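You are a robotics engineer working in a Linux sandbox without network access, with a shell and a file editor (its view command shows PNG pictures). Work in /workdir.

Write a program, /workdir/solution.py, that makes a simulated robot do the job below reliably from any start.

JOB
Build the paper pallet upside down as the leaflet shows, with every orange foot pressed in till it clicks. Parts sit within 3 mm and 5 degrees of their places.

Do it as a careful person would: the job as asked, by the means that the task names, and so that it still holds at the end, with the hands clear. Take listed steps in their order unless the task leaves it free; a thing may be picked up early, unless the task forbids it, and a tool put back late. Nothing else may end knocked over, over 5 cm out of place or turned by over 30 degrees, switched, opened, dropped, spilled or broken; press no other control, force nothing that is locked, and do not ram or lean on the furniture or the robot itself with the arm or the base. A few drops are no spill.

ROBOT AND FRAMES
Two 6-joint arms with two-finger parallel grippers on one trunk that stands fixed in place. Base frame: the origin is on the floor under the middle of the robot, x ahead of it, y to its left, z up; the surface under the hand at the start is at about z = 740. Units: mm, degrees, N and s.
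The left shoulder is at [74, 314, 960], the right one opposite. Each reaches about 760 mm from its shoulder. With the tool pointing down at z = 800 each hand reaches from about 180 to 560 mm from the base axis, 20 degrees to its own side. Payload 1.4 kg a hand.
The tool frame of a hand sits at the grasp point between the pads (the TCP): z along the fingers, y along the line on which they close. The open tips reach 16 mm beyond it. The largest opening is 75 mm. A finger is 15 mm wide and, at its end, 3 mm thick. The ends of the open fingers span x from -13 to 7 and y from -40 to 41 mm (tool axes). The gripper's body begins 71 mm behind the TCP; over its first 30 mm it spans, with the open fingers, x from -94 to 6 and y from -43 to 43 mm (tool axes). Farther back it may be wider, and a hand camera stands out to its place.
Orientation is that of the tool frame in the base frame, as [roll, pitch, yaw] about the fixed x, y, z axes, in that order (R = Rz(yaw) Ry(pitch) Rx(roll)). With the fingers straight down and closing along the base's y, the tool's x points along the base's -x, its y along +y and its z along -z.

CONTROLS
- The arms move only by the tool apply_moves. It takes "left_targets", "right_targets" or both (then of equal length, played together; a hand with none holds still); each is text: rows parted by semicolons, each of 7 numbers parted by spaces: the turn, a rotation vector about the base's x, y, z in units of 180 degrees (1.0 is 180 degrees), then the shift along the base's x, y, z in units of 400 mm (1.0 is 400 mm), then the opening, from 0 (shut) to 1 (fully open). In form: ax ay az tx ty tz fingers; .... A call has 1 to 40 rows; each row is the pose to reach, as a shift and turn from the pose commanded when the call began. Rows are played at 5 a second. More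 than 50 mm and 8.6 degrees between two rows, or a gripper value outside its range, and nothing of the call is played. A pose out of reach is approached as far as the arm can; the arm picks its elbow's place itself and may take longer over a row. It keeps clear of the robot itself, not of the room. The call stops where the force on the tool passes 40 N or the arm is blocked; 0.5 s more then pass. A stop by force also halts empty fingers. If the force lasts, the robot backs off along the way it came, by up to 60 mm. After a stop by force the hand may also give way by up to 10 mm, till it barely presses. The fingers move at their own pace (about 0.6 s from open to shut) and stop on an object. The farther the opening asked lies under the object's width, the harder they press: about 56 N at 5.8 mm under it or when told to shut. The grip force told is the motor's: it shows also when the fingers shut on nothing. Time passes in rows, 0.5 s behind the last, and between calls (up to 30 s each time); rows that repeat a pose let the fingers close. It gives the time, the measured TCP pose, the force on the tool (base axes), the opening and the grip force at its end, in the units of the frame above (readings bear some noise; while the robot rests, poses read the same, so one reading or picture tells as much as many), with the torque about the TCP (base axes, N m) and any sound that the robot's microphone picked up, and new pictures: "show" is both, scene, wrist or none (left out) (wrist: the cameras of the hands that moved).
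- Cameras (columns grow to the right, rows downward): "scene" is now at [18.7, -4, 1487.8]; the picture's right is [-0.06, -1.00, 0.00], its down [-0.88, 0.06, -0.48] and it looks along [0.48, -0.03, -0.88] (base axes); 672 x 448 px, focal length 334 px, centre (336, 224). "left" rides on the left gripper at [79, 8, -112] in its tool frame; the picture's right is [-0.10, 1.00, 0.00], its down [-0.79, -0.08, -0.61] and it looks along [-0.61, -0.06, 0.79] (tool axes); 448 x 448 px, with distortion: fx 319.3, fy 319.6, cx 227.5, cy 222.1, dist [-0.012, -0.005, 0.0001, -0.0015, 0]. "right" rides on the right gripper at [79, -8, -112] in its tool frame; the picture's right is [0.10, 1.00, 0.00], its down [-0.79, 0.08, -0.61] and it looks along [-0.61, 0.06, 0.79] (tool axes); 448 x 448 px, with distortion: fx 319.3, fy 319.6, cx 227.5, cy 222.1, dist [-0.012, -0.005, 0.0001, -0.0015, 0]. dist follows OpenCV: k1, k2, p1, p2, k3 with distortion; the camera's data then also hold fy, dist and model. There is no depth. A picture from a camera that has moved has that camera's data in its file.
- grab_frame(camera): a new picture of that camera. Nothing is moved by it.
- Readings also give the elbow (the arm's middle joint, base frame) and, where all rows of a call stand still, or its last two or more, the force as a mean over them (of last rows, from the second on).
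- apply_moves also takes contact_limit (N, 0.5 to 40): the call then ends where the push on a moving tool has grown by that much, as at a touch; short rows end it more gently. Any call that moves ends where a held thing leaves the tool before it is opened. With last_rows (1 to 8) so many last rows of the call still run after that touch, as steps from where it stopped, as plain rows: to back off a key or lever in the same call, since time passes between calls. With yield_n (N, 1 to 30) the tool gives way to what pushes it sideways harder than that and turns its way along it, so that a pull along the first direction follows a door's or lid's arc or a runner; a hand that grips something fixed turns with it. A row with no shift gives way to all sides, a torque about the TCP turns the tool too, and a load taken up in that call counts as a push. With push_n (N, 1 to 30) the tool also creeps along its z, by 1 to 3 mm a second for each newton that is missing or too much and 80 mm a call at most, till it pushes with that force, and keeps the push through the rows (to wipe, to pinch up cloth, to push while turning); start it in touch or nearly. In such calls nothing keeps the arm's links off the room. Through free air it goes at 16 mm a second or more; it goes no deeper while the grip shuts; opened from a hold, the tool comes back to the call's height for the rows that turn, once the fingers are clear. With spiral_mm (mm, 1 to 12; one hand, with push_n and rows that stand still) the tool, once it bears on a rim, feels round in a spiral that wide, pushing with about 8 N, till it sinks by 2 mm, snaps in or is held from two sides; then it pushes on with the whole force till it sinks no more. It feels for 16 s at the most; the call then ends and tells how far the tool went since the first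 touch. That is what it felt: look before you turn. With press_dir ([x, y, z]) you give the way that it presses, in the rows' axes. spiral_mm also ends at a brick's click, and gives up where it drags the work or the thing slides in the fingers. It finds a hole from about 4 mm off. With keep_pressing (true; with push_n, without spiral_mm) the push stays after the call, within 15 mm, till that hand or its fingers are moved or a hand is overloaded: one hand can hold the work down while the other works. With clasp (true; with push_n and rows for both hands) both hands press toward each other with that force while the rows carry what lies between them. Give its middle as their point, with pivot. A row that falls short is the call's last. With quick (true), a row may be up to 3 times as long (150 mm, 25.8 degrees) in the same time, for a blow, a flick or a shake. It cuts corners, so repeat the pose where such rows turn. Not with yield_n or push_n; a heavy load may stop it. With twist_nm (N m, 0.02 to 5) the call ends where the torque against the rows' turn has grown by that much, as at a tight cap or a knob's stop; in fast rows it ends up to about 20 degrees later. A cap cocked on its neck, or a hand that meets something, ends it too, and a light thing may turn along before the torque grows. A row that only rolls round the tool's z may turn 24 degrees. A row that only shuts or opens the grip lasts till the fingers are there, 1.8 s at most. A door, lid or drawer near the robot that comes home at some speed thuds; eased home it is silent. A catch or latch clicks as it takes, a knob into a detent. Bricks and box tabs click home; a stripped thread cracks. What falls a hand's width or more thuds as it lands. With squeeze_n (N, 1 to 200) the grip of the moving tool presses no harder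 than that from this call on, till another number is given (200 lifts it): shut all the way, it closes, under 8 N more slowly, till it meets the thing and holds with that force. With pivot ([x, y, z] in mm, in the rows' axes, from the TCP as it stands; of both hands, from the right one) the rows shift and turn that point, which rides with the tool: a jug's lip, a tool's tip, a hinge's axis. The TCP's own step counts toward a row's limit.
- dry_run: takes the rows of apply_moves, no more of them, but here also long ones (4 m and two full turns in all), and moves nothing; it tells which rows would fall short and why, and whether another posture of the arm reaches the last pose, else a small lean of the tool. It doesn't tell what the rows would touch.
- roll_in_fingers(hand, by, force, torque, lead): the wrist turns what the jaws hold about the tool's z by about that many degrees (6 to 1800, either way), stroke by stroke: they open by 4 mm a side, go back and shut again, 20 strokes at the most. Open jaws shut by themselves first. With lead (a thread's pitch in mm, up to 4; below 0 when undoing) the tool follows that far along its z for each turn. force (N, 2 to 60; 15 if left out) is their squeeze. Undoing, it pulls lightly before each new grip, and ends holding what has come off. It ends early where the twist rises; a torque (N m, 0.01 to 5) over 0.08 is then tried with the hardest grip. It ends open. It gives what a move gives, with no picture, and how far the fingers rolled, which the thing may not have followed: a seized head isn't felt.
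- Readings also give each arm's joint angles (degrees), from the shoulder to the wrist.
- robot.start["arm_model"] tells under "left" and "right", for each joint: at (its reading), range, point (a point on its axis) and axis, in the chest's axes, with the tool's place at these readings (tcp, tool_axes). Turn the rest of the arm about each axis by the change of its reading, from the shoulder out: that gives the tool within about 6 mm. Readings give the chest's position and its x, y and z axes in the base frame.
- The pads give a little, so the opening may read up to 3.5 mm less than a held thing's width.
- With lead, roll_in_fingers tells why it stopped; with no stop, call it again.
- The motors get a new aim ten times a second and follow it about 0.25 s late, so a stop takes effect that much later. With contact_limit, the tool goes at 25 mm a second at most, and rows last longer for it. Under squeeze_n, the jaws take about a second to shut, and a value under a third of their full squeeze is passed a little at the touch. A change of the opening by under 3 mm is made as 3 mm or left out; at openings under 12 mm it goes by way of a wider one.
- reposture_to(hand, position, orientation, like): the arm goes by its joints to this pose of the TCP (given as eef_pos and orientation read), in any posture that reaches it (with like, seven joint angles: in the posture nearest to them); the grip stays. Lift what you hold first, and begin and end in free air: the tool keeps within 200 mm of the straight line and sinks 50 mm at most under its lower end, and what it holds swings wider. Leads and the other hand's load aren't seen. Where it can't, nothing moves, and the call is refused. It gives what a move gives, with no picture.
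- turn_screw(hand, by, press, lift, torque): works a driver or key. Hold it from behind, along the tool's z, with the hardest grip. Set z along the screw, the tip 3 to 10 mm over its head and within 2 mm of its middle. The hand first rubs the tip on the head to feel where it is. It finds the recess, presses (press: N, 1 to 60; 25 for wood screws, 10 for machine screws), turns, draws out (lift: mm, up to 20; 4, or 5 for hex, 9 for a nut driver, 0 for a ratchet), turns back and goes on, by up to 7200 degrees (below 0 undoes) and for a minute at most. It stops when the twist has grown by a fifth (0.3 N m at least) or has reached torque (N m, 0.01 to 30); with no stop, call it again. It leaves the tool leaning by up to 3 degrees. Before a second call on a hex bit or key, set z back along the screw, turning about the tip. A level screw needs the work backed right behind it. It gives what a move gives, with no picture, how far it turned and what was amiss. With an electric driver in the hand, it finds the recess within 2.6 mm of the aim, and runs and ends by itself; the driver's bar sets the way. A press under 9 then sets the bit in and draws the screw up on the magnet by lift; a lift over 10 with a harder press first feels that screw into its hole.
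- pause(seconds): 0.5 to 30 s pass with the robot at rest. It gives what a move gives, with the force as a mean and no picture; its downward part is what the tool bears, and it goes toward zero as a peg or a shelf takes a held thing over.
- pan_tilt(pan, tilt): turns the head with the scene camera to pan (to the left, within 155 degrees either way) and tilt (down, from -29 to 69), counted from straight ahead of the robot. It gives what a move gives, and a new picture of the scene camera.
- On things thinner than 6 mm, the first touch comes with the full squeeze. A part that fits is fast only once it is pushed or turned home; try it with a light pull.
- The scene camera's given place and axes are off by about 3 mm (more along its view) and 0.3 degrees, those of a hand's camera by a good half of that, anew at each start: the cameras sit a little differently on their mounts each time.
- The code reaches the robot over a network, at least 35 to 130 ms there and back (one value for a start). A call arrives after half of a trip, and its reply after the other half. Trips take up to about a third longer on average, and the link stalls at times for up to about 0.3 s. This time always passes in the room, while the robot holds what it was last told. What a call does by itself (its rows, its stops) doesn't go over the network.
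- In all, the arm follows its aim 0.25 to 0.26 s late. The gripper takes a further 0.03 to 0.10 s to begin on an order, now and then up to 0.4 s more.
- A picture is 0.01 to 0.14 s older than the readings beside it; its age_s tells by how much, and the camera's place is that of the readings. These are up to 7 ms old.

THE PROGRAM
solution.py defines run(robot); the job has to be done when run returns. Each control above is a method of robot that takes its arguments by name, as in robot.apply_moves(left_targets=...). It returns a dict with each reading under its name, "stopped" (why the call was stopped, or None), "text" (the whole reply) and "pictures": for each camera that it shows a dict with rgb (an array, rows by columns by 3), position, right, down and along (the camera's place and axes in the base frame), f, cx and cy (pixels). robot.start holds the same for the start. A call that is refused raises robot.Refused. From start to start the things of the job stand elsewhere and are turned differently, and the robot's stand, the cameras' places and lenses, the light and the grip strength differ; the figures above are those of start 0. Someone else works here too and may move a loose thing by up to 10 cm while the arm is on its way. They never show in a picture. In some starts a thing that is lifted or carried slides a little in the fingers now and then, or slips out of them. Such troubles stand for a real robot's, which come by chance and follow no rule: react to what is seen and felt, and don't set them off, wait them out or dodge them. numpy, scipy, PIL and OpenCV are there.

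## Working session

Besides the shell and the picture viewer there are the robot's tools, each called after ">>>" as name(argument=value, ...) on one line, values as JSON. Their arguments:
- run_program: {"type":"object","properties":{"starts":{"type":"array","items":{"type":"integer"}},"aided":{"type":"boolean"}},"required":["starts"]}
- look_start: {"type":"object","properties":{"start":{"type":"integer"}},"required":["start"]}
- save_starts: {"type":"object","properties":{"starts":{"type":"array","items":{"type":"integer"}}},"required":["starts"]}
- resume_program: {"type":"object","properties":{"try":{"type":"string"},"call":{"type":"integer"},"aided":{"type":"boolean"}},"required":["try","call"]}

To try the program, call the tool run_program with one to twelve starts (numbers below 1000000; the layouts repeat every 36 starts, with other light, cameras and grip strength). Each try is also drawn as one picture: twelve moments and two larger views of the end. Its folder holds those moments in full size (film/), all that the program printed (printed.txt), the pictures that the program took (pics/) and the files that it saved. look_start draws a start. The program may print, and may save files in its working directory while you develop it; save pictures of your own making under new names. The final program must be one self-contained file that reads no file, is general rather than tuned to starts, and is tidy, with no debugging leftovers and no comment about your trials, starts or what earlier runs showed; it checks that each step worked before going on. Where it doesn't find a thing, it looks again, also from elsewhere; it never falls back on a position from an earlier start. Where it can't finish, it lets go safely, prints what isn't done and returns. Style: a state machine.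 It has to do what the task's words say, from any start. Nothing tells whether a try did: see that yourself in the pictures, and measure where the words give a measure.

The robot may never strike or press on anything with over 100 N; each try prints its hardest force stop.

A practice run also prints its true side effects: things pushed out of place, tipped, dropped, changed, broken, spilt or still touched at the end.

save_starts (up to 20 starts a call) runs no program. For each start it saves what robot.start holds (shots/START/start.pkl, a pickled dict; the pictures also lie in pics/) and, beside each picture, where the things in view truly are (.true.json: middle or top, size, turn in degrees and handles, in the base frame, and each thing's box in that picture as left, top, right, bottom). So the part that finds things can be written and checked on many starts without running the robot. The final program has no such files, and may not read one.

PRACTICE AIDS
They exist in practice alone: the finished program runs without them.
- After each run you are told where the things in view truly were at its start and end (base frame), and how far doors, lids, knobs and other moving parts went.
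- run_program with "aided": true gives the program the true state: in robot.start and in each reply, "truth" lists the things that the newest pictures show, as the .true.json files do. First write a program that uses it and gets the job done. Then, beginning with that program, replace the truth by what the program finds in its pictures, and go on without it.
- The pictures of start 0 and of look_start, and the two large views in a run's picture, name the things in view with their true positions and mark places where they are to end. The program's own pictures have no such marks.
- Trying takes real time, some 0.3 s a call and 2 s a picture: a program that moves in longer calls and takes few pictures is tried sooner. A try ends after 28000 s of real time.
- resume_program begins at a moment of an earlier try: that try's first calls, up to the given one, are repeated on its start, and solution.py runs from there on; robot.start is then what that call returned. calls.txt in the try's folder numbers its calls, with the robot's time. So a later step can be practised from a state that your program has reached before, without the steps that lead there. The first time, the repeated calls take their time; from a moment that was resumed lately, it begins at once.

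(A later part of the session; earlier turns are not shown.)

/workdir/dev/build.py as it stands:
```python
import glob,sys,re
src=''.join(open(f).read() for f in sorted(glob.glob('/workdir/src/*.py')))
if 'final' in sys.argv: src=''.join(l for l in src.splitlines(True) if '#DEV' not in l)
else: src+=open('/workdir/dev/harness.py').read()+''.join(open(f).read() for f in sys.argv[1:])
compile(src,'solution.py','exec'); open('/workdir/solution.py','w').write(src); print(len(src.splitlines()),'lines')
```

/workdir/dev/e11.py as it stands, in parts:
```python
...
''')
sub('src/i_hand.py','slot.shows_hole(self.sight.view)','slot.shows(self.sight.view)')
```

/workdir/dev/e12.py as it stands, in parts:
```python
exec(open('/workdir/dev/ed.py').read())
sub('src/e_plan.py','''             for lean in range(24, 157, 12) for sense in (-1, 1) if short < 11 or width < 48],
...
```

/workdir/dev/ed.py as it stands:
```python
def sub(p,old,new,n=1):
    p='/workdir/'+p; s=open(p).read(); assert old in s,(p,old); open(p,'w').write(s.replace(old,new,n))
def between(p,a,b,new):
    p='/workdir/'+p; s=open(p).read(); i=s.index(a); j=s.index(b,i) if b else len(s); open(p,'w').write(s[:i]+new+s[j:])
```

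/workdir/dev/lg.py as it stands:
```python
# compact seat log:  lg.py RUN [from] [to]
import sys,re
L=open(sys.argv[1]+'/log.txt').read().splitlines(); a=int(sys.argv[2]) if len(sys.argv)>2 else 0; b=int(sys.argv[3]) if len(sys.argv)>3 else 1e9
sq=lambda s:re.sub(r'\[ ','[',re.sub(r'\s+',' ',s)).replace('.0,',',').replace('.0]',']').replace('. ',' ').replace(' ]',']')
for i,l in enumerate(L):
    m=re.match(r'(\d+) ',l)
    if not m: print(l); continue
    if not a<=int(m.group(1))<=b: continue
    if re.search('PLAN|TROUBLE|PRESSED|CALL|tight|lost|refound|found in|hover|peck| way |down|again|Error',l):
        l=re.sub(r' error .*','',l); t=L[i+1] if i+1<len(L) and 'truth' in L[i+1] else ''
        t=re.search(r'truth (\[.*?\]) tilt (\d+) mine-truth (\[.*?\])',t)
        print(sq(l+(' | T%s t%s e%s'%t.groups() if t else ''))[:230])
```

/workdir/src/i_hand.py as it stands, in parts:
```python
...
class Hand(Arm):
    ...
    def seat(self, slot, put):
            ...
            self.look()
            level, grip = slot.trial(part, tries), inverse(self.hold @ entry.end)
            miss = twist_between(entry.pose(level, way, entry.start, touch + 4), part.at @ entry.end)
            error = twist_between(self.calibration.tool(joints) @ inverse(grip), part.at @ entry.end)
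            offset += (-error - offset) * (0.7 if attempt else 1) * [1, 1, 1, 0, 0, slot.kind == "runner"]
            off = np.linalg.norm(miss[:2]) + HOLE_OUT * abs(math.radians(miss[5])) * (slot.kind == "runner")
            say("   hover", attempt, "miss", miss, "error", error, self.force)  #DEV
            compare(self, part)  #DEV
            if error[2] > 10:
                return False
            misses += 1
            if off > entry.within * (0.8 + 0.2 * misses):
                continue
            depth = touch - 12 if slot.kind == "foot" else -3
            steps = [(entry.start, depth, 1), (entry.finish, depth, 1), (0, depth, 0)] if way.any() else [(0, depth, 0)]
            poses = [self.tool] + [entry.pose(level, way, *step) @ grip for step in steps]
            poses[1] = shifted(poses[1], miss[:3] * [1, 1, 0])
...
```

```bash
cd /workdir && python dev/lg.py runs/028_start54 75 150 | cut -c1-200; grep -n "look" runs/028_start54/log.txt | awk -F: '{print $2}' | awk '$1>=83 && $1<=92' | cut -c1-200
```

```text
75 PLAN foot left [441.3 298.9 761.4] -> [594.6 -92.9 829] slot a35 l-54 s0 k0 2.9
85 way [0 0 0.] [0 0 0.]
87 hover 0 miss [3.4 4.4 0.7 0.2 -0.4 0] | T[599, -83, 865] t2 e[0.8 0.1 0.7]
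89 hover 1 miss [1.8 1.1 6.3 -0.3 -0.5 0] | T[598, -86, 871] t2 e[-0 0.3 0.3]
91 hover 2 miss [0.7 -1.8 5.2 -0.3 -0.5 -0] | T[597, -89, 870] t2 e[-0.1 0.3 0.2]
91 TROUBLE a foot does not go in
96 down [2.2 1.7 -0.4 0.4 -0.7 0] -0.4
100 PLAN foot left [440.1 300.8 761.1] -> [594.6 -92.9 829] slot a35 l-54 s0 k0 3.7
110 way [0 0 0.] [0 0 0.]
112 hover 0 miss [1.8 1.2 9 -0 0.1 0] | T[599, -86, 873] t1 e[-0.5 0.3 1]
114 hover 1 miss [3.1 1.1 -4.6 -0.2 -1 0] | T[598, -86, 859] t1 e[0.9 0.4 1.4]
116 hover 2 miss [-0.2 -0.3 6.3 0.2 0.4 -0] | T[596, -88, 870] t1 e[0.4 0.9 1.3]
116 TROUBLE a foot does not go in
121 down [0.8 -0.1 0.3 0.3 -0.4 -0] 0.2
125 PLAN foot left [439.8 296.5 761.4] -> [594.6 -92.9 829] slot a35 l-54 s0 k0 4.8
135 way [0 0 0.] [0 0 0.]
137 hover 0 miss [2.8 1.2 6.2 0.3 -0.2 0] | T[599, -86, 871] t1 e[0.1 0.4 0.2]
139 hover 1 miss [-0.2 2.8 -2.4 0.6 -0 0] | T[596, -85, 862] t1 e[0.6 0.2 0.6]
141 hover 2 miss [0.1 0.3 0.3 -0.1 -0.3 0] | T[596, -87, 865] t2 e[0.6 -0 0.3]
143 peck 2 [0.8 -1.6 22.8 -0.6 -0.7 -0] [22.8] [1.1 0.2 1.3] | T[596, -88, 851] t2 e[1.5 -0.8 0.8]
83    look  [ 0.  0.  0. -0. -0. -0.]
85    look d7/7 r5/6 r26/27 c4/5 f14/23 [-0.7 -1.2 -1.1  0.1  0.  -0.1]
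87    look d7/7 r22/30 r20/23 c9/9 [ 1.4  1.3  0.1 -0.  -0.1  0.2]
89    look d8/8 r17/23 r22/23 c8/8 [ 0.4  0.   0.8 -0.1 -0.1  0. ]
91    look d8/8 r16/23 r22/24 c7/7 [-0.3  0.1 -1.6  0.1  0.1 -0. ]
```

```bash
cd /workdir && python dev/ov.py runs/028_start54 84-91,139-146 1
```

```text
(no output)
```

View /workdir/dev/a.png

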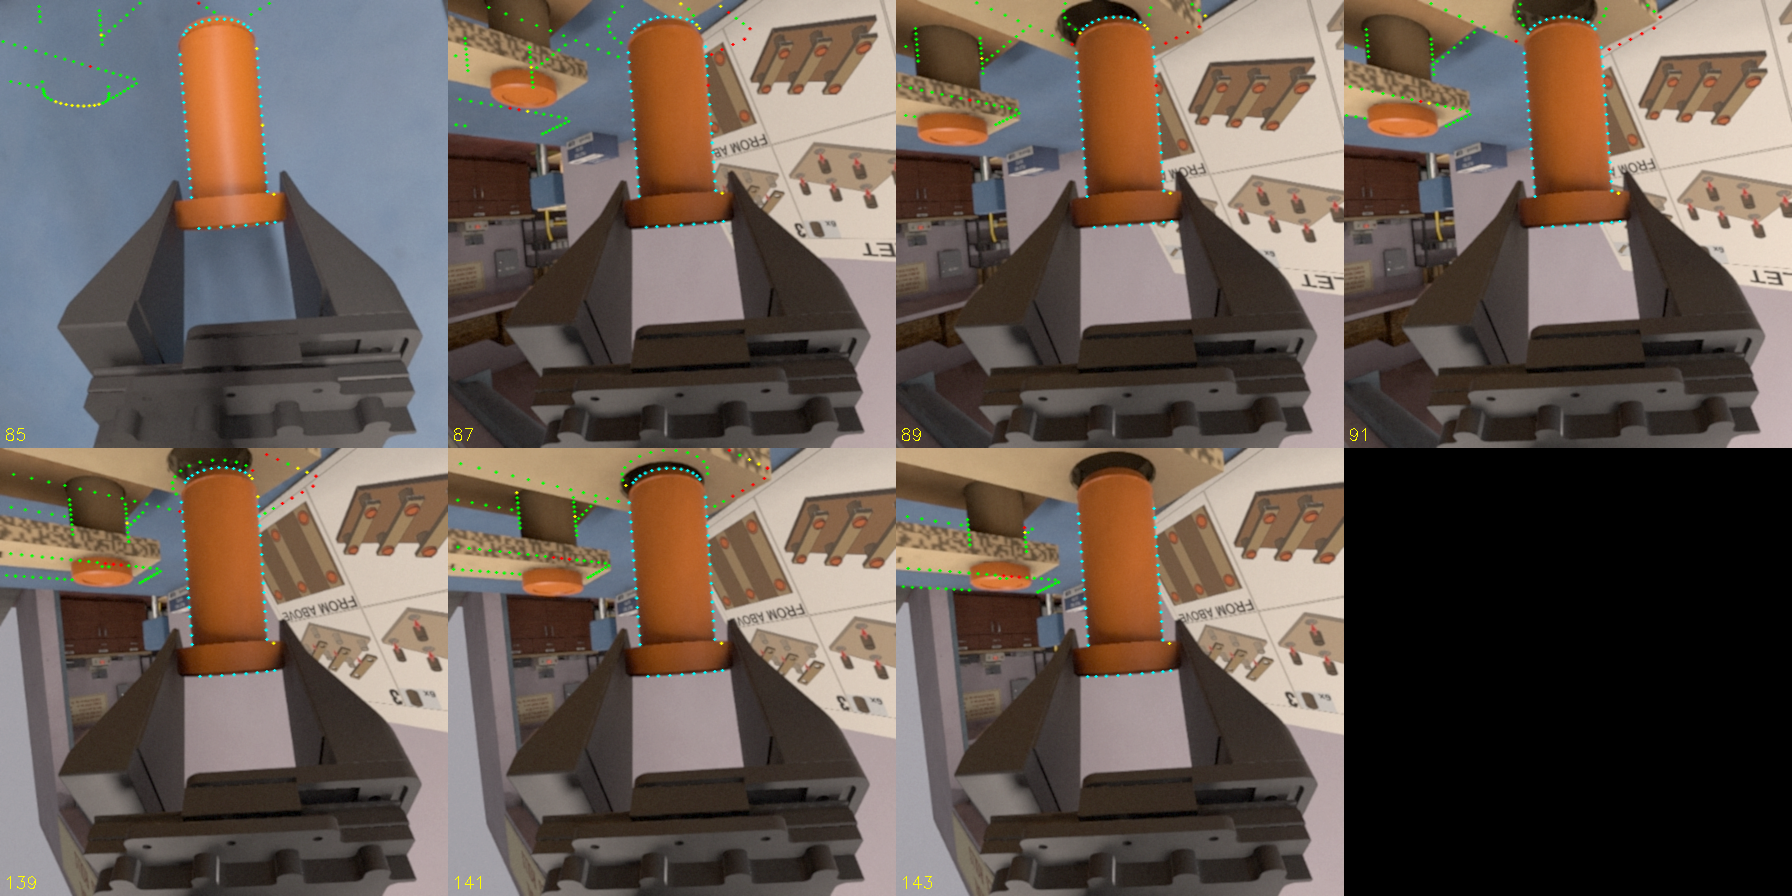

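```bash
cd /workdir && python - <<'EOF'
exec(open('/workdir/dev/ed.py').read())
sub('src/i_hand.py',"if error[2] > 10:","if error[2] > 16:")
EOF
python dev/build.py
```

```text
2393 lines
```

>>> run_program(starts=[61,62,64,65,66,67,68,69,70,71,53,50], aided=true)

```text
start 61: the program ran to its end; ended at 1046 s after 554 calls; force stops 0; side effects: none; picture: runs/029_start61/film.png
truly, at the start (base frame, mm): pallet deck middle [375.0, 20.0, 750.0], turned -90.0 degrees; pallet core middle [220.0, 494.0, 770.0], turned -67.0 degrees; pallet core middle [219.0, 360.0, 770.0], turned 176.0 degrees; pallet core middle [300.0, 562.0, 770.0], turned -89.0 degrees; pallet core middle [348.0, 281.0, 770.0], turned 29.0 degrees; pallet core middle [452.0, 296.0, 770.0], turned -8.0 degrees; pallet core middle [246.0, 277.0, 770.0], turned -85.0 degrees; pallet runner middle [354.0, -230.0, 748.0], turned -88.0 degrees; pallet runner middle [428.0, -317.0, 748.0], turned -87.0 degrees; pallet foot middle [426.0, 579.0, 761.0], turned -173.0 degrees; pallet foot middle [329.0, 384.0, 761.0], turned 161.0 degrees; pallet foot middle [340.0, 455.0, 761.0], turned -55.0 degrees; pallet foot middle [606.0, 386.0, 761.0], turned 92.0 degrees; pallet foot middle [480.0, 382.0, 761.0], turned -108.0 degrees; pallet foot middle [539.0, 275.0, 761.0], turned 177.0 degrees
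truly, at the end (base frame, mm): pallet deck middle [376.0, 20.0, 750.0], turned -90.0 degrees; pallet core middle [485.0, -140.0, 780.0], turned -11.0 degrees; pallet core middle [486.0, 20.0, 780.0], turned -28.0 degrees; pallet runner middle [375.0, -139.0, 812.0], turned -90.0 degrees; pallet runner middle [376.0, 20.0, 812.0], turned -90.0 degrees; pallet runner middle [376.0, 181.0, 812.0], turned -90.0 degrees; pallet foot middle [486.0, 180.0, 791.0], turned 95.0 degrees; pallet foot middle [486.0, 20.0, 791.0], turned 176.0 degrees; pallet foot middle [265.0, -139.0, 791.0], turned 169.0 degrees; pallet foot middle [266.0, 181.0, 791.0], turned 116.0 degrees; pallet foot middle [266.0, 21.0, 791.0], turned -169.0 degrees; pallet foot middle [485.0, -140.0, 791.0], turned 134.0 degrees
The pallet is built, and all six feet clicked.
calls 554 robot s 1045.7 real s 707 cpu 49

start 62: the program ran to its end; ended at 912 s after 484 calls; force stops 0; side effects: none; picture: runs/029_start62/film.png
truly, at the start (base frame, mm): pallet deck middle [435.0, -126.0, 750.0], turned -90.0 degrees; pallet core middle [240.0, 251.0, 770.0], turned 170.0 degrees; pallet core middle [353.0, 236.0, 770.0], turned -66.0 degrees; pallet core middle [604.0, 287.0, 770.0], turned 160.0 degrees; pallet core middle [236.0, 8.0, 770.0], turned 49.0 degrees; pallet core middle [448.0, 422.0, 770.0], turned 7.0 degrees; pallet core middle [555.0, 121.0, 770.0], turned -156.0 degrees; pallet runner middle [396.0, -387.0, 748.0], turned -89.0 degrees; pallet runner middle [477.0, -515.0, 748.0], turned -108.0 degrees; pallet foot middle [413.0, 136.0, 761.0], turned 82.0 degrees; pallet foot middle [314.0, 125.0, 761.0], turned -172.0 degrees; pallet foot middle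 [440.0, 269.0, 761.0], turned -136.0 degrees; pallet foot middle [342.0, 349.0, 761.0], turned 14.0 degrees; pallet foot middle [629.0, 195.0, 761.0], turned -142.0 degrees; pallet foot middle [682.0, 395.0, 761.0], turned 68.0 degrees
truly, at the end (base frame, mm): pallet deck middle [435.0, -126.0, 750.0], turned -90.0 degrees; pallet core middle [545.0, -286.0, 780.0], turned 87.0 degrees; pallet core middle [546.0, -126.0, 780.0], turned 145.0 degrees; pallet core middle [325.0, -285.0, 780.0], turned -93.0 degrees; pallet core middle [546.0, 34.0, 780.0], turned -140.0 degrees; pallet runner middle [436.0, 33.0, 812.0], turned -90.0 degrees; pallet runner middle [436.0, -286.0, 812.0], turned -90.0 degrees; pallet runner middle [437.0, -125.0, 812.0], turned -90.0 degrees; pallet foot middle [545.0, -286.0, 791.0], turned 133.0 degrees; pallet foot middle [326.0, 34.0, 791.0], turned 99.0 degrees; pallet foot middle [546.0, 34.0, 791.0], turned 136.0 degrees; pallet foot middle [325.0, -126.0, 791.0], turned 141.0 degrees; pallet foot middle [545.0, -126.0, 791.0], turned 150.0 degrees; pallet foot middle [325.0, -286.0, 791.0], turned 38.0 degrees
Trouble: a runner is gone from before the fingers
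The pallet is built, and all six feet clicked.
calls 484 robot s 912.3 real s 612 cpu 41

start 64: the program ran to its end; ended at 1042 s after 565 calls; force stops 0; side effects: none; picture: runs/029_start64/film.png
truly, at the start (base frame, mm): pallet deck middle [475.0, 20.0, 750.0], turned -90.0 degrees; pallet core middle [317.0, 267.0, 770.0], turned -82.0 degrees; pallet core middle [660.0, 369.0, 770.0], turned 130.0 degrees; pallet core middle [433.0, 530.0, 770.0], turned 72.0 degrees; pallet core middle [463.0, 273.0, 770.0], turned -49.0 degrees; pallet core middle [513.0, 563.0, 770.0], turned -66.0 degrees; pallet core middle [388.0, 316.0, 770.0], turned 106.0 degrees; pallet runner middle [459.0, -248.0, 748.0], turned -90.0 degrees; pallet runner middle [569.0, -342.0, 748.0], turned -84.0 degrees; pallet foot middle [684.0, 204.0, 761.0], turned -105.0 degrees; pallet foot middle [454.0, 420.0, 761.0], turned 100.0 degrees; pallet foot middle [311.0, 456.0, 761.0], turned -146.0 degrees; pallet foot middle [555.0, 291.0, 761.0], turned 92.0 degrees; pallet foot middle [604.0, 572.0, 761.0], turned 160.0 degrees; pallet foot middle [568.0, 422.0, 761.0], turned -27.0 degrees
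truly, at the end (base frame, mm): pallet deck middle [478.0, 18.0, 750.0], turned -90.0 degrees; pallet core middle [588.0, -143.0, 780.0], turned 82.0 degrees; pallet core middle [588.0, 17.0, 780.0], turned -125.0 degrees; pallet runner middle [478.0, 18.0, 812.0], turned -90.0 degrees; pallet runner middle [478.0, -142.0, 812.0], turned -90.0 degrees; pallet runner middle [478.0, 177.0, 812.0], turned -90.0 degrees; pallet foot middle [367.0, -142.0, 791.0], turned 136.0 degrees; pallet foot middle [588.0, 17.0, 791.0], turned 66.0 degrees; pallet foot middle [589.0, 177.0, 791.0], turned 147.0 degrees; pallet foot middle [587.0, -143.0, 791.0], turned 31.0 degrees; pallet foot middle [368.0, 18.0, 791.0], turned -168.0 degrees; pallet foot middle [369.0, 178.0, 791.0], turned 102.0 degrees
Trouble: a core is not where it was
The pallet is built, and all six feet clicked.
calls 565 robot s 1041.9 real s 745 cpu 45

start 65: the program ran to its end; ended at 1001 s after 517 calls; force stops 0; side effects: none; picture: runs/029_start65/film.png
truly, at the start (base frame, mm): pallet deck middle [411.0, -79.0, 750.0], turned -95.0 degrees; pallet core middle [419.0, 336.0, 770.0], turned 81.0 degrees; pallet core middle [340.0, 367.0, 770.0], turned 91.0 degrees; pallet core middle [304.0, 471.0, 770.0], turned -168.0 degrees; pallet core middle [275.0, 205.0, 770.0], turned -33.0 degrees; pallet core middle [270.0, 312.0, 770.0], turned -4.0 degrees; pallet core middle [337.0, 298.0, 770.0], turned -161.0 degrees; pallet runner middle [498.0, -356.0, 748.0], turned -90.0 degrees; pallet runner middle [425.0, -431.0, 748.0], turned -90.0 degrees; pallet runner middle [472.0, -549.0, 748.0], turned -100.0 degrees; pallet foot middle [601.0, 220.0, 761.0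], turned 89.0 degrees; pallet foot middle [420.0, 466.0, 761.0], turned 124.0 degrees; pallet foot middle [363.0, 204.0, 761.0], turned -107.0 degrees; pallet foot middle [735.0, 272.0, 761.0], turned -1.0 degrees; pallet foot middle [473.0, 258.0, 761.0], turned -168.0 degrees; pallet foot middle [509.0, 379.0, 761.0], turned 167.0 degrees
truly, at the end (base frame, mm): pallet deck middle [412.0, -79.0, 750.0], turned -95.0 degrees; pallet core middle [522.0, -87.0, 780.0], turned 23.0 degrees; pallet runner middle [413.0, -79.0, 812.0], turned -95.0 degrees; pallet runner middle [425.0, 81.0, 812.0], turned -95.0 degrees; pallet runner middle [399.0, -238.0, 812.0], turned -94.0 degrees; pallet foot middle [521.0, -88.0, 791.0], turned 144.0 degrees; pallet foot middle [534.0, 72.0, 791.0], turned 115.0 degrees; pallet foot middle [289.0, -229.0, 791.0], turned 145.0 degrees; pallet foot middle [315.0, 90.0, 791.0], turned -129.0 degrees; pallet foot middle [302.0, -70.0, 791.0], turned -12.0 degrees; pallet foot middle [508.0, -247.0, 791.0], turned -19.0 degrees
The pallet is built, and all six feet clicked.
calls 517 robot s 1001.2 real s 655 cpu 39

start 66: the program ran to its end; ended at 1008 s after 517 calls; force stops 0; side effects: none; picture: runs/029_start66/film.png
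truly, at the start (base frame, mm): pallet deck middle [425.0, -30.0, 750.0], turned -90.0 degrees; pallet core middle [393.0, 247.0, 770.0], turned 124.0 degrees; pallet core middle [307.0, 283.0, 770.0], turned -163.0 degrees; pallet core middle [282.0, 215.0, 770.0], turned 170.0 degrees; pallet core middle [463.0, 482.0, 770.0], turned 56.0 degrees; pallet core middle [355.0, 467.0, 770.0], turned 54.0 degrees; pallet core middle [754.0, 343.0, 770.0], turned -9.0 degrees; pallet runner middle [547.0, -287.0, 748.0], turned 87.0 degrees; pallet runner middle [441.0, -399.0, 748.0], turned -84.0 degrees; pallet foot middle [496.0, 223.0, 761.0], turned -79.0 degrees; pallet foot middle [622.0, 302.0, 761.0], turned 139.0 degrees; pallet foot middle [464.0, 380.0, 761.0], turned -83.0 degrees; pallet foot middle [625.0, 149.0, 761.0], turned -160.0 degrees; pallet foot middle [461.0, 321.0, 761.0], turned -3.0 degrees; pallet foot middle [554.0, 423.0, 761.0], turned -73.0 degrees
truly, at the end (base frame, mm): pallet deck middle [425.0, -30.0, 750.0], turned -90.0 degrees; pallet core middle [316.0, 130.0, 780.0], turned -172.0 degrees; pallet core middle [315.0, -31.0, 780.0], turned -77.0 degrees; pallet core middle [316.0, -189.0, 780.0], turned -31.0 degrees; pallet runner middle [426.0, 130.0, 812.0], turned 90.0 degrees; pallet runner middle [426.0, -31.0, 812.0], turned -90.0 degrees; pallet runner middle [426.0, -190.0, 812.0], turned -90.0 degrees; pallet foot middle [315.0, -30.0, 791.0], turned 60.0 degrees; pallet foot middle [535.0, -30.0, 791.0], turned 136.0 degrees; pallet foot middle [535.0, -190.0, 791.0], turned 139.0 degrees; pallet foot middle [315.0, 130.0, 791.0], turned 105.0 degrees; pallet foot middle [535.0, 130.0, 791.0], turned -80.0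 degrees; pallet foot middle [315.0, -190.0, 791.0], turned 127.0 degrees
The pallet is built, and all six feet clicked.
calls 517 robot s 1008.0 real s 687 cpu 42

start 67: the program ran to its end; ended at 853 s after 451 calls; force stops 0; side effects: none; picture: runs/029_start67/film.png
truly, at the start (base frame, mm): pallet deck middle [425.0, -30.0, 750.0], turned -90.0 degrees; pallet core middle [720.0, 266.0, 770.0], turned -139.0 degrees; pallet core middle [260.0, 219.0, 770.0], turned 147.0 degrees; pallet core middle [264.0, 381.0, 770.0], turned 75.0 degrees; pallet core middle [529.0, 502.0, 770.0], turned -121.0 degrees; pallet core middle [249.0, 295.0, 770.0], turned 27.0 degrees; pallet core middle [424.0, 465.0, 770.0], turned 176.0 degrees; pallet runner middle [408.0, -281.0, 748.0], turned -88.0 degrees; pallet runner middle [415.0, -369.0, 748.0], turned -94.0 degrees; pallet foot middle [502.0, 222.0, 761.0], turned -128.0 degrees; pallet foot middle [486.0, 335.0, 781.0], turned -90.0 degrees; pallet foot middle [616.0, 203.0, 761.0], turned -161.0 degrees; pallet foot middle [383.0, 244.0, 761.0], turned -130.0 degrees; pallet foot middle [352.0, 357.0, 761.0], turned -166.0 degrees
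truly, at the end (base frame, mm): pallet deck middle [425.0, -30.0, 750.0], turned -90.0 degrees; pallet core middle [536.0, -29.0, 780.0], turned 65.0 degrees; pallet runner middle [427.0, -189.0, 812.0], turned -90.0 degrees; pallet runner middle [426.0, -29.0, 812.0], turned -90.0 degrees; pallet runner middle [427.0, 131.0, 812.0], turned -90.0 degrees; pallet foot middle [315.0, -30.0, 791.0], turned -159.0 degrees; pallet foot middle [315.0, 130.0, 791.0], turned -130.0 degrees; pallet foot middle [535.0, 130.0, 791.0], turned 79.0 degrees; pallet foot middle [535.0, -190.0, 791.0], turned 60.0 degrees; pallet foot middle [315.0, -190.0, 791.0], turned -176.0 degrees; pallet foot middle [535.0, -30.0, 791.0], turned 149.0 degrees
The pallet is built, and all six feet clicked.
calls 451 robot s 852.8 real s 586 cpu 37

start 68: the program ran to its end; ended at 1029 s after 562 calls; force stops 0; side effects: none; picture: runs/029_start68/film.png
truly, at the start (base frame, mm): pallet deck middle [475.0, -30.0, 750.0], turned -90.0 degrees; pallet core middle [391.0, 225.0, 770.0], turned -132.0 degrees; pallet core middle [287.0, 126.0, 770.0], turned 178.0 degrees; pallet core middle [395.0, 472.0, 770.0], turned 50.0 degrees; pallet core middle [580.0, 354.0, 770.0], turned -2.0 degrees; pallet core middle [493.0, 500.0, 770.0], turned -158.0 degrees; pallet core middle [670.0, 342.0, 770.0], turned 165.0 degrees; pallet runner middle [513.0, -292.0, 748.0], turned -89.0 degrees; pallet runner middle [509.0, -417.0, 748.0], turned -87.0 degrees; pallet runner middle [576.0, -566.0, 748.0], turned -103.0 degrees; pallet foot middle [406.0, 362.0, 761.0], turned -164.0 degrees; pallet foot middle [658.0, 261.0, 761.0], turned 170.0 degrees; pallet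 foot middle [327.0, 323.0, 761.0], turned -141.0 degrees; pallet foot middle [686.0, 0.0, 761.0], turned 4.0 degrees; pallet foot middle [506.0, 233.0, 761.0], turned 9.0 degrees; pallet foot middle [601.0, 433.0, 761.0], turned -105.0 degrees
truly, at the end (base frame, mm): pallet deck middle [476.0, -29.0, 750.0], turned -90.0 degrees; pallet core middle [366.0, -189.0, 780.0], turned 172.0 degrees; pallet core middle [366.0, -29.0, 780.0], turned -25.0 degrees; pallet core middle [586.0, -190.0, 780.0], turned 43.0 degrees; pallet runner middle [477.0, -29.0, 812.0], turned -90.0 degrees; pallet runner middle [477.0, 131.0, 812.0], turned -90.0 degrees; pallet runner middle [476.0, -190.0, 812.0], turned -90.0 degrees; pallet foot middle [366.0, -29.0, 791.0], turned 64.0 degrees; pallet foot middle [586.0, -29.0, 791.0], turned 158.0 degrees; pallet foot middle [586.0, 131.0, 791.0], turned 146.0 degrees; pallet foot middle [366.0, -189.0, 791.0], turned -114.0 degrees; pallet foot middle [586.0, -189.0, 791.0], turned 168.0 degrees; pallet foot middle [366.0, 131.0, 791.0], turned 70.0 degrees
The pallet is built, and all six feet clicked.
calls 562 robot s 1028.5 real s 707 cpu 46

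start 69: the program ran to its end; ended at 1129 s after 606 calls; force stops 0; side effects: none; picture: runs/029_start69/film.png
truly, at the start (base frame, mm): pallet deck middle [448.0, 34.0, 750.0], turned -90.0 degrees; pallet core middle [314.0, 524.0, 770.0], turned 144.0 degrees; pallet core middle [393.0, 539.0, 770.0], turned -72.0 degrees; pallet core middle [395.0, 295.0, 770.0], turned -58.0 degrees; pallet core middle [320.0, 311.0, 770.0], turned 92.0 degrees; pallet core middle [478.0, 348.0, 770.0], turned -74.0 degrees; pallet runner middle [498.0, -230.0, 748.0], turned -84.0 degrees; pallet runner middle [478.0, -334.0, 748.0], turned -95.0 degrees; pallet runner middle [492.0, -490.0, 748.0], turned -109.0 degrees; pallet foot middle [679.0, 219.0, 761.0], turned 40.0 degrees; pallet foot middle [583.0, 334.0, 761.0], turned -154.0 degrees; pallet foot middle [519.0, 468.0, 761.0], turned -96.0 degrees; pallet foot middle [695.0, 432.0, 761.0], turned 91.0 degrees; pallet foot middle [693.0, 340.0, 761.0], turned -26.0 degrees; pallet foot middle [348.0, 409.0, 761.0], turned 159.0 degrees
truly, at the end (base frame, mm): pallet deck middle [448.0, 34.0, 750.0], turned -90.0 degrees; pallet core middle [558.0, -126.0, 780.0], turned 31.0 degrees; pallet core middle [558.0, 33.0, 780.0], turned -106.0 degrees; pallet runner middle [448.0, -127.0, 812.0], turned -90.0 degrees; pallet runner middle [448.0, 34.0, 812.0], turned -90.0 degrees; pallet runner middle [449.0, 194.0, 812.0], turned -91.0 degrees; pallet foot middle [558.0, -127.0, 791.0], turned 136.0 degrees; pallet foot middle [558.0, 33.0, 791.0], turned 124.0 degrees; pallet foot middle [338.0, 194.0, 791.0], turned 69.0 degrees; pallet foot middle [338.0, -126.0, 791.0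], turned 157.0 degrees; pallet foot middle [338.0, 34.0, 791.0], turned -127.0 degrees; pallet foot middle [558.0, 193.0, 791.0], turned 132.0 degrees
Trouble: a core is gone from before the fingers
The pallet is built, and all six feet clicked.
calls 606 robot s 1129.3 real s 783 cpu 67

start 70: the program ran to its end; ended at 1020 s after 532 calls; force stops 0; side effects: none; picture: runs/029_start70/film.png
truly, at the start (base frame, mm): pallet deck middle [406.0, 16.0, 750.0], turned -90.0 degrees; pallet core middle [250.0, 379.0, 770.0], turned 95.0 degrees; pallet core middle [434.0, 551.0, 770.0], turned 16.0 degrees; pallet core middle [393.0, 300.0, 770.0], turned -71.0 degrees; pallet core middle [290.0, 534.0, 770.0], turned -175.0 degrees; pallet core middle [487.0, 265.0, 770.0], turned -48.0 degrees; pallet runner middle [419.0, -244.0, 748.0], turned -94.0 degrees; pallet runner middle [447.0, -332.0, 748.0], turned -91.0 degrees; pallet runner middle [491.0, -447.0, 748.0], turned -91.0 degrees; pallet foot middle [622.0, 27.0, 761.0], turned -131.0 degrees; pallet foot middle [351.0, 428.0, 761.0], turned 86.0 degrees; pallet foot middle [455.0, 451.0, 781.0], turned -100.0 degrees; pallet foot middle [618.0, 250.0, 761.0], turned 179.0 degrees; pallet foot middle [736.0, 411.0, 761.0], turned -175.0 degrees; pallet foot middle [562.0, 342.0, 761.0], turned -75.0 degrees
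truly, at the end (base frame, mm): pallet deck middle [407.0, 17.0, 750.0], turned -91.0 degrees; pallet core middle [515.0, -144.0, 780.0], turned 163.0 degrees; pallet core middle [517.0, 15.0, 780.0], turned -27.0 degrees; pallet runner middle [405.0, -144.0, 812.0], turned -90.0 degrees; pallet runner middle [407.0, 16.0, 812.0], turned -91.0 degrees; pallet runner middle [409.0, 176.0, 812.0], turned -90.0 degrees; pallet foot middle [517.0, 15.0, 791.0], turned 156.0 degrees; pallet foot middle [295.0, -142.0, 791.0], turned 46.0 degrees; pallet foot middle [299.0, 178.0, 791.0], turned -146.0 degrees; pallet foot middle [515.0, -145.0, 791.0], turned 50.0 degrees; pallet foot middle [519.0, 175.0, 791.0], turned 43.0 degrees; pallet foot middle [297.0, 18.0, 791.0], turned -153.0 degrees
The pallet is built, and all six feet clicked.
calls 532 robot s 1020.3 real s 691 cpu 55

start 71: the program ran to its end; ended at 867 s after 403 calls; force stops 0; side effects: none; picture: runs/029_start71/film.png
truly, at the start (base frame, mm): pallet deck middle [475.0, 120.0, 750.0], turned -90.0 degrees; pallet core middle [331.0, 668.0, 770.0], turned -114.0 degrees; pallet core middle [313.0, 444.0, 770.0], turned -66.0 degrees; pallet core middle [334.0, 594.0, 770.0], turned 173.0 degrees; pallet core middle [577.0, 505.0, 770.0], turned 146.0 degrees; pallet core middle [290.0, 371.0, 770.0], turned -172.0 degrees; pallet core middle [388.0, 521.0, 770.0], turned -89.0 degrees; pallet runner middle [475.0, -142.0, 748.0], turned -90.0 degrees; pallet runner middle [498.0, -246.0, 748.0], turned 93.0 degrees; pallet runner middle [587.0, -405.0, 748.0], turned -93.0 degrees; pallet foot middle [633.0, 399.0, 761.0], turned -38.0 degrees; pallet foot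 middle [505.0, 428.0, 761.0], turned -88.0 degrees; pallet foot middle [682.0, 303.0, 761.0], turned -60.0 degrees; pallet foot middle [448.0, 385.0, 761.0], turned -9.0 degrees; pallet foot middle [442.0, 690.0, 761.0], turned 100.0 degrees; pallet foot middle [569.0, 647.0, 761.0], turned -142.0 degrees
truly, at the end (base frame, mm): pallet deck middle [475.0, 121.0, 750.0], turned -90.0 degrees; pallet core middle [585.0, 121.0, 780.0], turned 173.0 degrees; pallet core middle [365.0, 280.0, 780.0], turned 95.0 degrees; pallet core middle [585.0, 281.0, 780.0], turned 88.0 degrees; pallet core middle [585.0, -39.0, 780.0], turned 96.0 degrees; pallet core middle [365.0, 122.0, 780.0], turned -17.0 degrees; pallet core middle [365.0, -39.0, 780.0], turned -148.0 degrees; pallet runner middle [476.0, 281.0, 812.0], turned -90.0 degrees; pallet runner middle [475.0, -39.0, 812.0], turned 90.0 degrees; pallet runner middle [476.0, 92.0, 789.0], turned 90.0 degrees; pallet foot middle [633.0, 399.0, 761.0], turned -38.0 degrees; pallet foot middle [505.0, 428.0, 761.0], turned -88.0 degrees; pallet foot middle [404.0, 197.0, 801.0], turned -137.0 degrees; pallet foot middle [448.0, 385.0, 761.0], turned -9.0 degrees; pallet foot middle [442.0, 690.0, 761.0], turned 100.0 degrees; pallet foot middle [569.0, 647.0, 761.0], turned -142.0 degrees
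Trouble: a core is gone from before the fingers
Trouble: a core lies otherwise than planned
Trouble: a core is not where it was
Trouble: a runner lies otherwise than planned
Trouble: a runner lies otherwise than planned
Trouble: a runner is gone from before the fingers
Trouble: the fingers missed a runner
Not done: 1 of the runner parts not in place, 6 of the foot parts not in place, 6 feet not clicked in
calls 403 robot s 866.9 real s 604 cpu 85

start 53: the program ran to its end; ended at 2526 s after 1360 calls; force stops 0; side effects: none; picture: runs/029_start53/film.png
truly, at the start (base frame, mm): pallet deck middle [447.0, 52.0, 750.0], turned -5.0 degrees; pallet core middle [470.0, 335.0, 770.0], turned -90.0 degrees; pallet core middle [223.0, 294.0, 770.0], turned -98.0 degrees; pallet core middle [298.0, 533.0, 770.0], turned -16.0 degrees; pallet core middle [391.0, 292.0, 770.0], turned -111.0 degrees; pallet core middle [521.0, 409.0, 770.0], turned 9.0 degrees; pallet core middle [307.0, 307.0, 770.0], turned -62.0 degrees; pallet runner middle [466.0, -168.0, 748.0], turned -92.0 degrees; pallet runner middle [472.0, -332.0, 748.0], turned -81.0 degrees; pallet foot middle [337.0, 415.0, 761.0], turned 94.0 degrees; pallet foot middle [634.0, 323.0, 761.0], turned 158.0 degrees; pallet foot middle [425.0, 551.0, 761.0], turned -75.0 degrees; pallet foot middle [648.0, 454.0, 761.0], turned -123.0 degrees; pallet foot middle [579.0, 322.0, 761.0], turned -8.0 degrees; pallet foot middle [499.0, 482.0, 761.0], turned 164.0 degrees
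truly, at the end (base frame, mm): pallet deck middle [416.0, 33.0, 750.0], turned -5.0 degrees; pallet core middle [408.0, -76.0, 780.0], turned -154.0 degrees; pallet core middle [566.0, -90.0, 780.0], turned -176.0 degrees; pallet core middle [424.0, 143.0, 780.0], turned -90.0 degrees; pallet core middle [248.0, -63.0, 780.0], turned 177.0 degrees; pallet core middle [584.0, 129.0, 780.0], turned -33.0 degrees; pallet core middle [265.0, 156.0, 780.0], turned -145.0 degrees; pallet runner middle [437.0, -486.0, 748.0], turned -113.0 degrees; pallet runner middle [438.0, -231.0, 748.0], turned -71.0 degrees; pallet runner middle [480.0, -353.0, 748.0], turned 90.0 degrees; pallet foot middle [337.0, 415.0, 761.0], turned 94.0 degrees; pallet foot middle [634.0, 323.0, 761.0], turned 158.0 degrees; pallet foot middle [425.0, 551.0, 761.0], turned -75.0 degrees; pallet foot middle [648.0, 454.0, 761.0], turned -123.0 degrees; pallet foot middle [579.0, 322.0, 761.0], turned -8.0 degrees; pallet foot middle [499.0, 482.0, 761.0], turned 164.0 degrees
Not done: 3 of the runner parts not in place, 6 of the foot parts not in place, 6 feet not clicked in
calls 1360 robot s 2525.5 real s 1482 cpu 176

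start 50: the program ran to its end; ended at 1158 s after 585 calls; force stops 0; side effects: none; picture: runs/029_start50/film.png
truly, at the start (base frame, mm): pallet deck middle [475.0, -80.0, 750.0], turned -90.0 degrees; pallet core middle [270.0, 61.0, 770.0], turned -72.0 degrees; pallet core middle [443.0, 335.0, 770.0], turned -83.0 degrees; pallet core middle [298.0, 368.0, 770.0], turned 91.0 degrees; pallet core middle [468.0, 184.0, 770.0], turned 170.0 degrees; pallet core middle [369.0, 329.0, 770.0], turned 19.0 degrees; pallet core middle [545.0, 236.0, 770.0], turned -91.0 degrees; pallet runner middle [451.0, -353.0, 748.0], turned -90.0 degrees; pallet runner middle [561.0, -443.0, 748.0], turned 91.0 degrees; pallet foot middle [361.0, 195.0, 761.0], turned -115.0 degrees; pallet foot middle [484.0, 479.0, 761.0], turned -106.0 degrees; pallet foot middle [530.0, 319.0, 761.0], turned 133.0 degrees; pallet foot middle [670.0, 200.0, 761.0], turned -118.0 degrees; pallet foot middle [682.0, 297.0, 761.0], turned 15.0 degrees; pallet foot middle [761.0, 372.0, 761.0], turned -10.0 degrees
truly, at the end (base frame, mm): pallet deck middle [471.0, -80.0, 750.0], turned -91.0 degrees; pallet core middle [359.0, -238.0, 780.0], turned -149.0 degrees; pallet core middle [362.0, -78.0, 780.0], turned -140.0 degrees; pallet core middle [364.0, 82.0, 780.0], turned -146.0 degrees; pallet core middle [584.0, 78.0, 780.0], turned 139.0 degrees; pallet runner middle [472.0, -80.0, 812.0], turned -91.0 degrees; pallet runner middle [470.0, -240.0, 812.0], turned -91.0 degrees; pallet runner middle [474.0, 80.0, 812.0], turned 89.0 degrees; pallet foot middle [361.0, -79.0, 791.0], turned 158.0 degrees; pallet foot middle [363.0, 81.0, 791.0],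 turned -63.0 degrees; pallet foot middle [583.0, 78.0, 791.0], turned 124.0 degrees; pallet foot middle [581.0, -82.0, 791.0], turned -180.0 degrees; pallet foot middle [359.0, -239.0, 791.0], turned 52.0 degrees; pallet foot middle [579.0, -242.0, 791.0], turned 83.0 degrees
Trouble: the left arm stopped: stopped in row 6 (left hand): the held thing left the tool; the commanded pose is now the measured one
Trouble: the left arm stopped: stopped in row 7 (left hand): the held thing left the tool; the commanded pose is now the measured one
The pallet is built, and all six feet clicked.
calls 585 robot s 1157.8 real s 751 cpu 57
```

```bash
cd /workdir; python dev/lg.py runs/029_start71 | grep -E "PLAN|TROUBLE|found|lost|PULL|propped" | cut -c1-190 | tail -42; echo; python dev/lg.py runs/029_start53 | grep -E "PLAN|TROUBLE|lost|PULL" | cut -c1-160 | head -24
```

```text
18 PLAN foot left [681.9 304.3 761] -> [482 586 761.] a35 l48 s0 k0 1.8
34 PLAN core left [312.3 443.9 770] -> [365.2 279.7 780] slot a16 l0 s0 k0 0.1
55 PLAN core left [289.4 370.2 770] -> [365.7 120.1 780] slot a16 l0 s0 k0 0.1
61 TROUBLE a core is gone from before the fingers
64 lost core [289.9 370.5 770] [97.] [0.]
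64 PLAN core left [369.9 369 770] -> [365.7 120.1 780] slot a16 l0 s0 k0 0.1
83 PLAN core left [387.9 521.6 770] -> [365.8 -39.4 780] slot a16 l-8 s0 k0 0.2
104 PLAN core left [333.2 595 770] -> [584.4 280.9 780] slot a16 l-16 s0 k0 0.3
125 PLAN core left [329.7 668.2 770] -> [585.5 121 780] slot a16 l-24 s0 k0 0.4
150 PLAN core left [577.3 505.9 770] -> [585.6 -38.9 780] slot a16 l-40 s0 k0 0.9
177 PLAN runner left [477.1 -143.1 748] -> [474.8 279.5 812] slot a-30 l-36 s0 k0 3.1
208 PLAN runner right [591 -405.4 748] -> [474.5 120.9 812] slot a-30 l-36 s0 k0 2.7
231 PLAN runner right [500.1 -246.7 748] -> [475.8 -39.1 812] slot a-45 l-18 s0 k0 1.8
254 PLAN foot left [479.4 583.5 761.4] -> [383.8 200.5 801] a35 l36 s0 k0 2.7
274 lost runner [475.7 120.1 812] seated 0.9753086419753086
274 lost core [363.9 121 780] seated 0.7918660287081336
274 lost core [583 121.1 780] seated 0.8178368121442124
274 found in slot core [584.3 121.6 780] [56.3 36.2 37 28.4 9.9 15.9 19.4 30.7 49.8 46.7 31.5 20.2 14.9 13.4 17.7 19.7 26.6 12.5 24.6 16.6 23.8 26.7 30 36.3 20.6]
274 PLAN core left [585.1 121.5 780] -> [364.3 120.4 780] slot a16 l-24 s0 k0 0.4
276 TROUBLE a core lies otherwise than planned
279 found in slot core [584.3 121.6 780] [58.3 32.3 33.3 22.5 11.6 12.8 14.9 24.5 44.8 46.9 18.7 19.2 12.4 11.4 17.9 16.5 29.9 12.3 11.8 14.3 17.6 25.4 25.7 29.6 22.5]
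279 PLAN core left [575.7 170.2 786.8] -> [364.3 120.4 780] slot a16 l40 s0 k0 2.5
281 refound 0.0 None
281 TROUBLE a core is not where it was
284 lost core [585 122.7 780] [46.] [21.3]
284 found in slot core [584.3 121.6 780] [57.6 35.6 38.3 25.4 8.7 15.9 20.7 32.8 49.8 46.1 31.5 19.8 10.4 13.7 16.7 22.1 23.9 13.1 24.6 16 21.8 28.4 30.9 36.3 19.8]
284 PLAN runner left [530.6 110.9 748] -> [384 520 748.] a100 l-30 s0 k0 3.9
288 refound 0.0 None
288 TROUBLE a runner lies otherwise than planned
291 lost core [585.1 121.5 780] [15.6] [6.1]
291 PLAN runner left [483.1 104.7 802.9] -> [384 520 748.] a0 l-15 s0 k0 1.5
293 refound 0.5516204336205044 (array([526.3, 97.9, 768]), array([0., 0., 1.]))
293 TROUBLE a runner lies otherwise than planned
296 PLAN runner right [480.4 104.8 811.2] -> [440 -300 748.] a0 l-30 s0 k0 1.8
300 TROUBLE a runner is gone from before the fingers
303 PLAN runner left [478.1 105.2 811.2] -> [384 520 748.] a0 l-30 s0 k0 2.0
311 TROUBLE the fingers missed a runner
314 lost runner [485.1 104.8 811.2] [162.] [48.]
314 found in slot core [585.6 123.2 780] [97.5 30.8 18.7 22.9 17.1 33.5 65.7 51.6 21.3 28.6 20.3 12.9 17 25.2 32.4 23.1 8.1 8.1 28.5 41.1 27.1 39.7 42.9 23.5 35.3]
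314 found in slot core [365.6 122.3 780] [90.1 74.3 23.2 23.7 19.1 26.4 31.9 40.3 28.2 38.4 25.4 15.5 37.5 30.9 23.5 6.8 11.2 20.6 28.2 23.1 21.5 33.3 12.8 22.1 23.5]
314 PLAN core left [584.9 122.2 780] -> [585.6 123.2 780] slot a16 l-32 s0 k0 0.7
318 PLAN core left [365.6 121.8 780] -> [365.6 122.3 780] slot a16 l0 s0 k0 0.1

29 PLAN core left [307.5 305.6 770] -> [265.5 153.7 780] slot a16 l0 s0 k0 0.0
50 PLAN core left [299.2 531.9 770] -> [425.8 139.3 780] slot a16 l0 s0 k0 0.1
75 PLAN core left [392.4 289.9 770] -> [247.1 -65.9 780] slot a16 l-8 s0 k0 0.1
96 PLAN core left [471 332.1 770] -> [406.5 -79.9 780] slot a16 l-16 s0 k0 0.2
117 PLAN core left [523 406.5 770] -> [583.7 125.9 780] slot a16 l-24 s0 k0 0.4
138 PLAN core right [223.7 292 770] -> [566.3 -92.9 780] slot a21 l-56 s7 k0 2.6
159 PLAN runner right [470.3 -335.5 748] -> [440 -300 748.] a0 l-15 s0 k0 2.0
175 PLAN runner right [474 -509.6 748] -> [440 -450 748.] a0 l-15 s0 k0 1.9
191 PLAN runner right [466.6 -171.5 748] -> [370 -530 748.] a0 l-15 s0 k0 2.2
207 PLAN runner right [434 -305.6 748] -> [440 -300 748.] a0 l-15 s0 k0 1.9
223 PLAN runner right [437 -447.7 748] -> [482 -436 748.] a0 l-15 s0 k0 2.1
239 PLAN runner right [365 -527.6 748] -> [384 -520 748.] a0 l-15 s0 k0 2.1
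257 PLAN runner right [435.8 -301.6 748] -> [440 -286 748.] a0 l-15 s0 k0 2.0
275 PLAN runner right [378.9 -515.6 748] -> [384 -520 748.] a0 l-15 s0 k0 2.1
291 PLAN runner right [477 -436.2 748] -> [496 -422 748.] a0 l-15 s0 k0 2.1
307 PLAN runner right [435.3 -287.3 748] -> [454 -272 748.] a0 l-15 s0 k0 1.9
325 PLAN runner right [492.5 -420 748] -> [454 -408 748.] a0 l-15 s0 k0 2.0
341 PLAN runner right [381.1 -516.4 748] -> [370 -506 748.] a0 l-15 s0 k0 2.0
357 PLAN runner right [449.6 -278.7 748] -> [454 -272 748.] a0 l-15 s0 k0 1.9
373 PLAN runner right [451 -406.4 748] -> [482 -408 748.] a0 l-15 s0 k0 2.0
389 PLAN runner right [367 -503.6 748] -> [384 -506 748.] a0 l-15 s0 k0 2.0
405 PLAN runner right [450.1 -274.1 748] -> [440 -258 748.] a0 l-15 s0 k0 2.0
421 PLAN runner right [479.3 -406.3 748] -> [454 -394 748.] a0 l-15 s0 k0 1.9
437 PLAN runner right [381.9 -504.3 748] -> [398 -506 748.] a0 l-15 s0 k0 2.0
```

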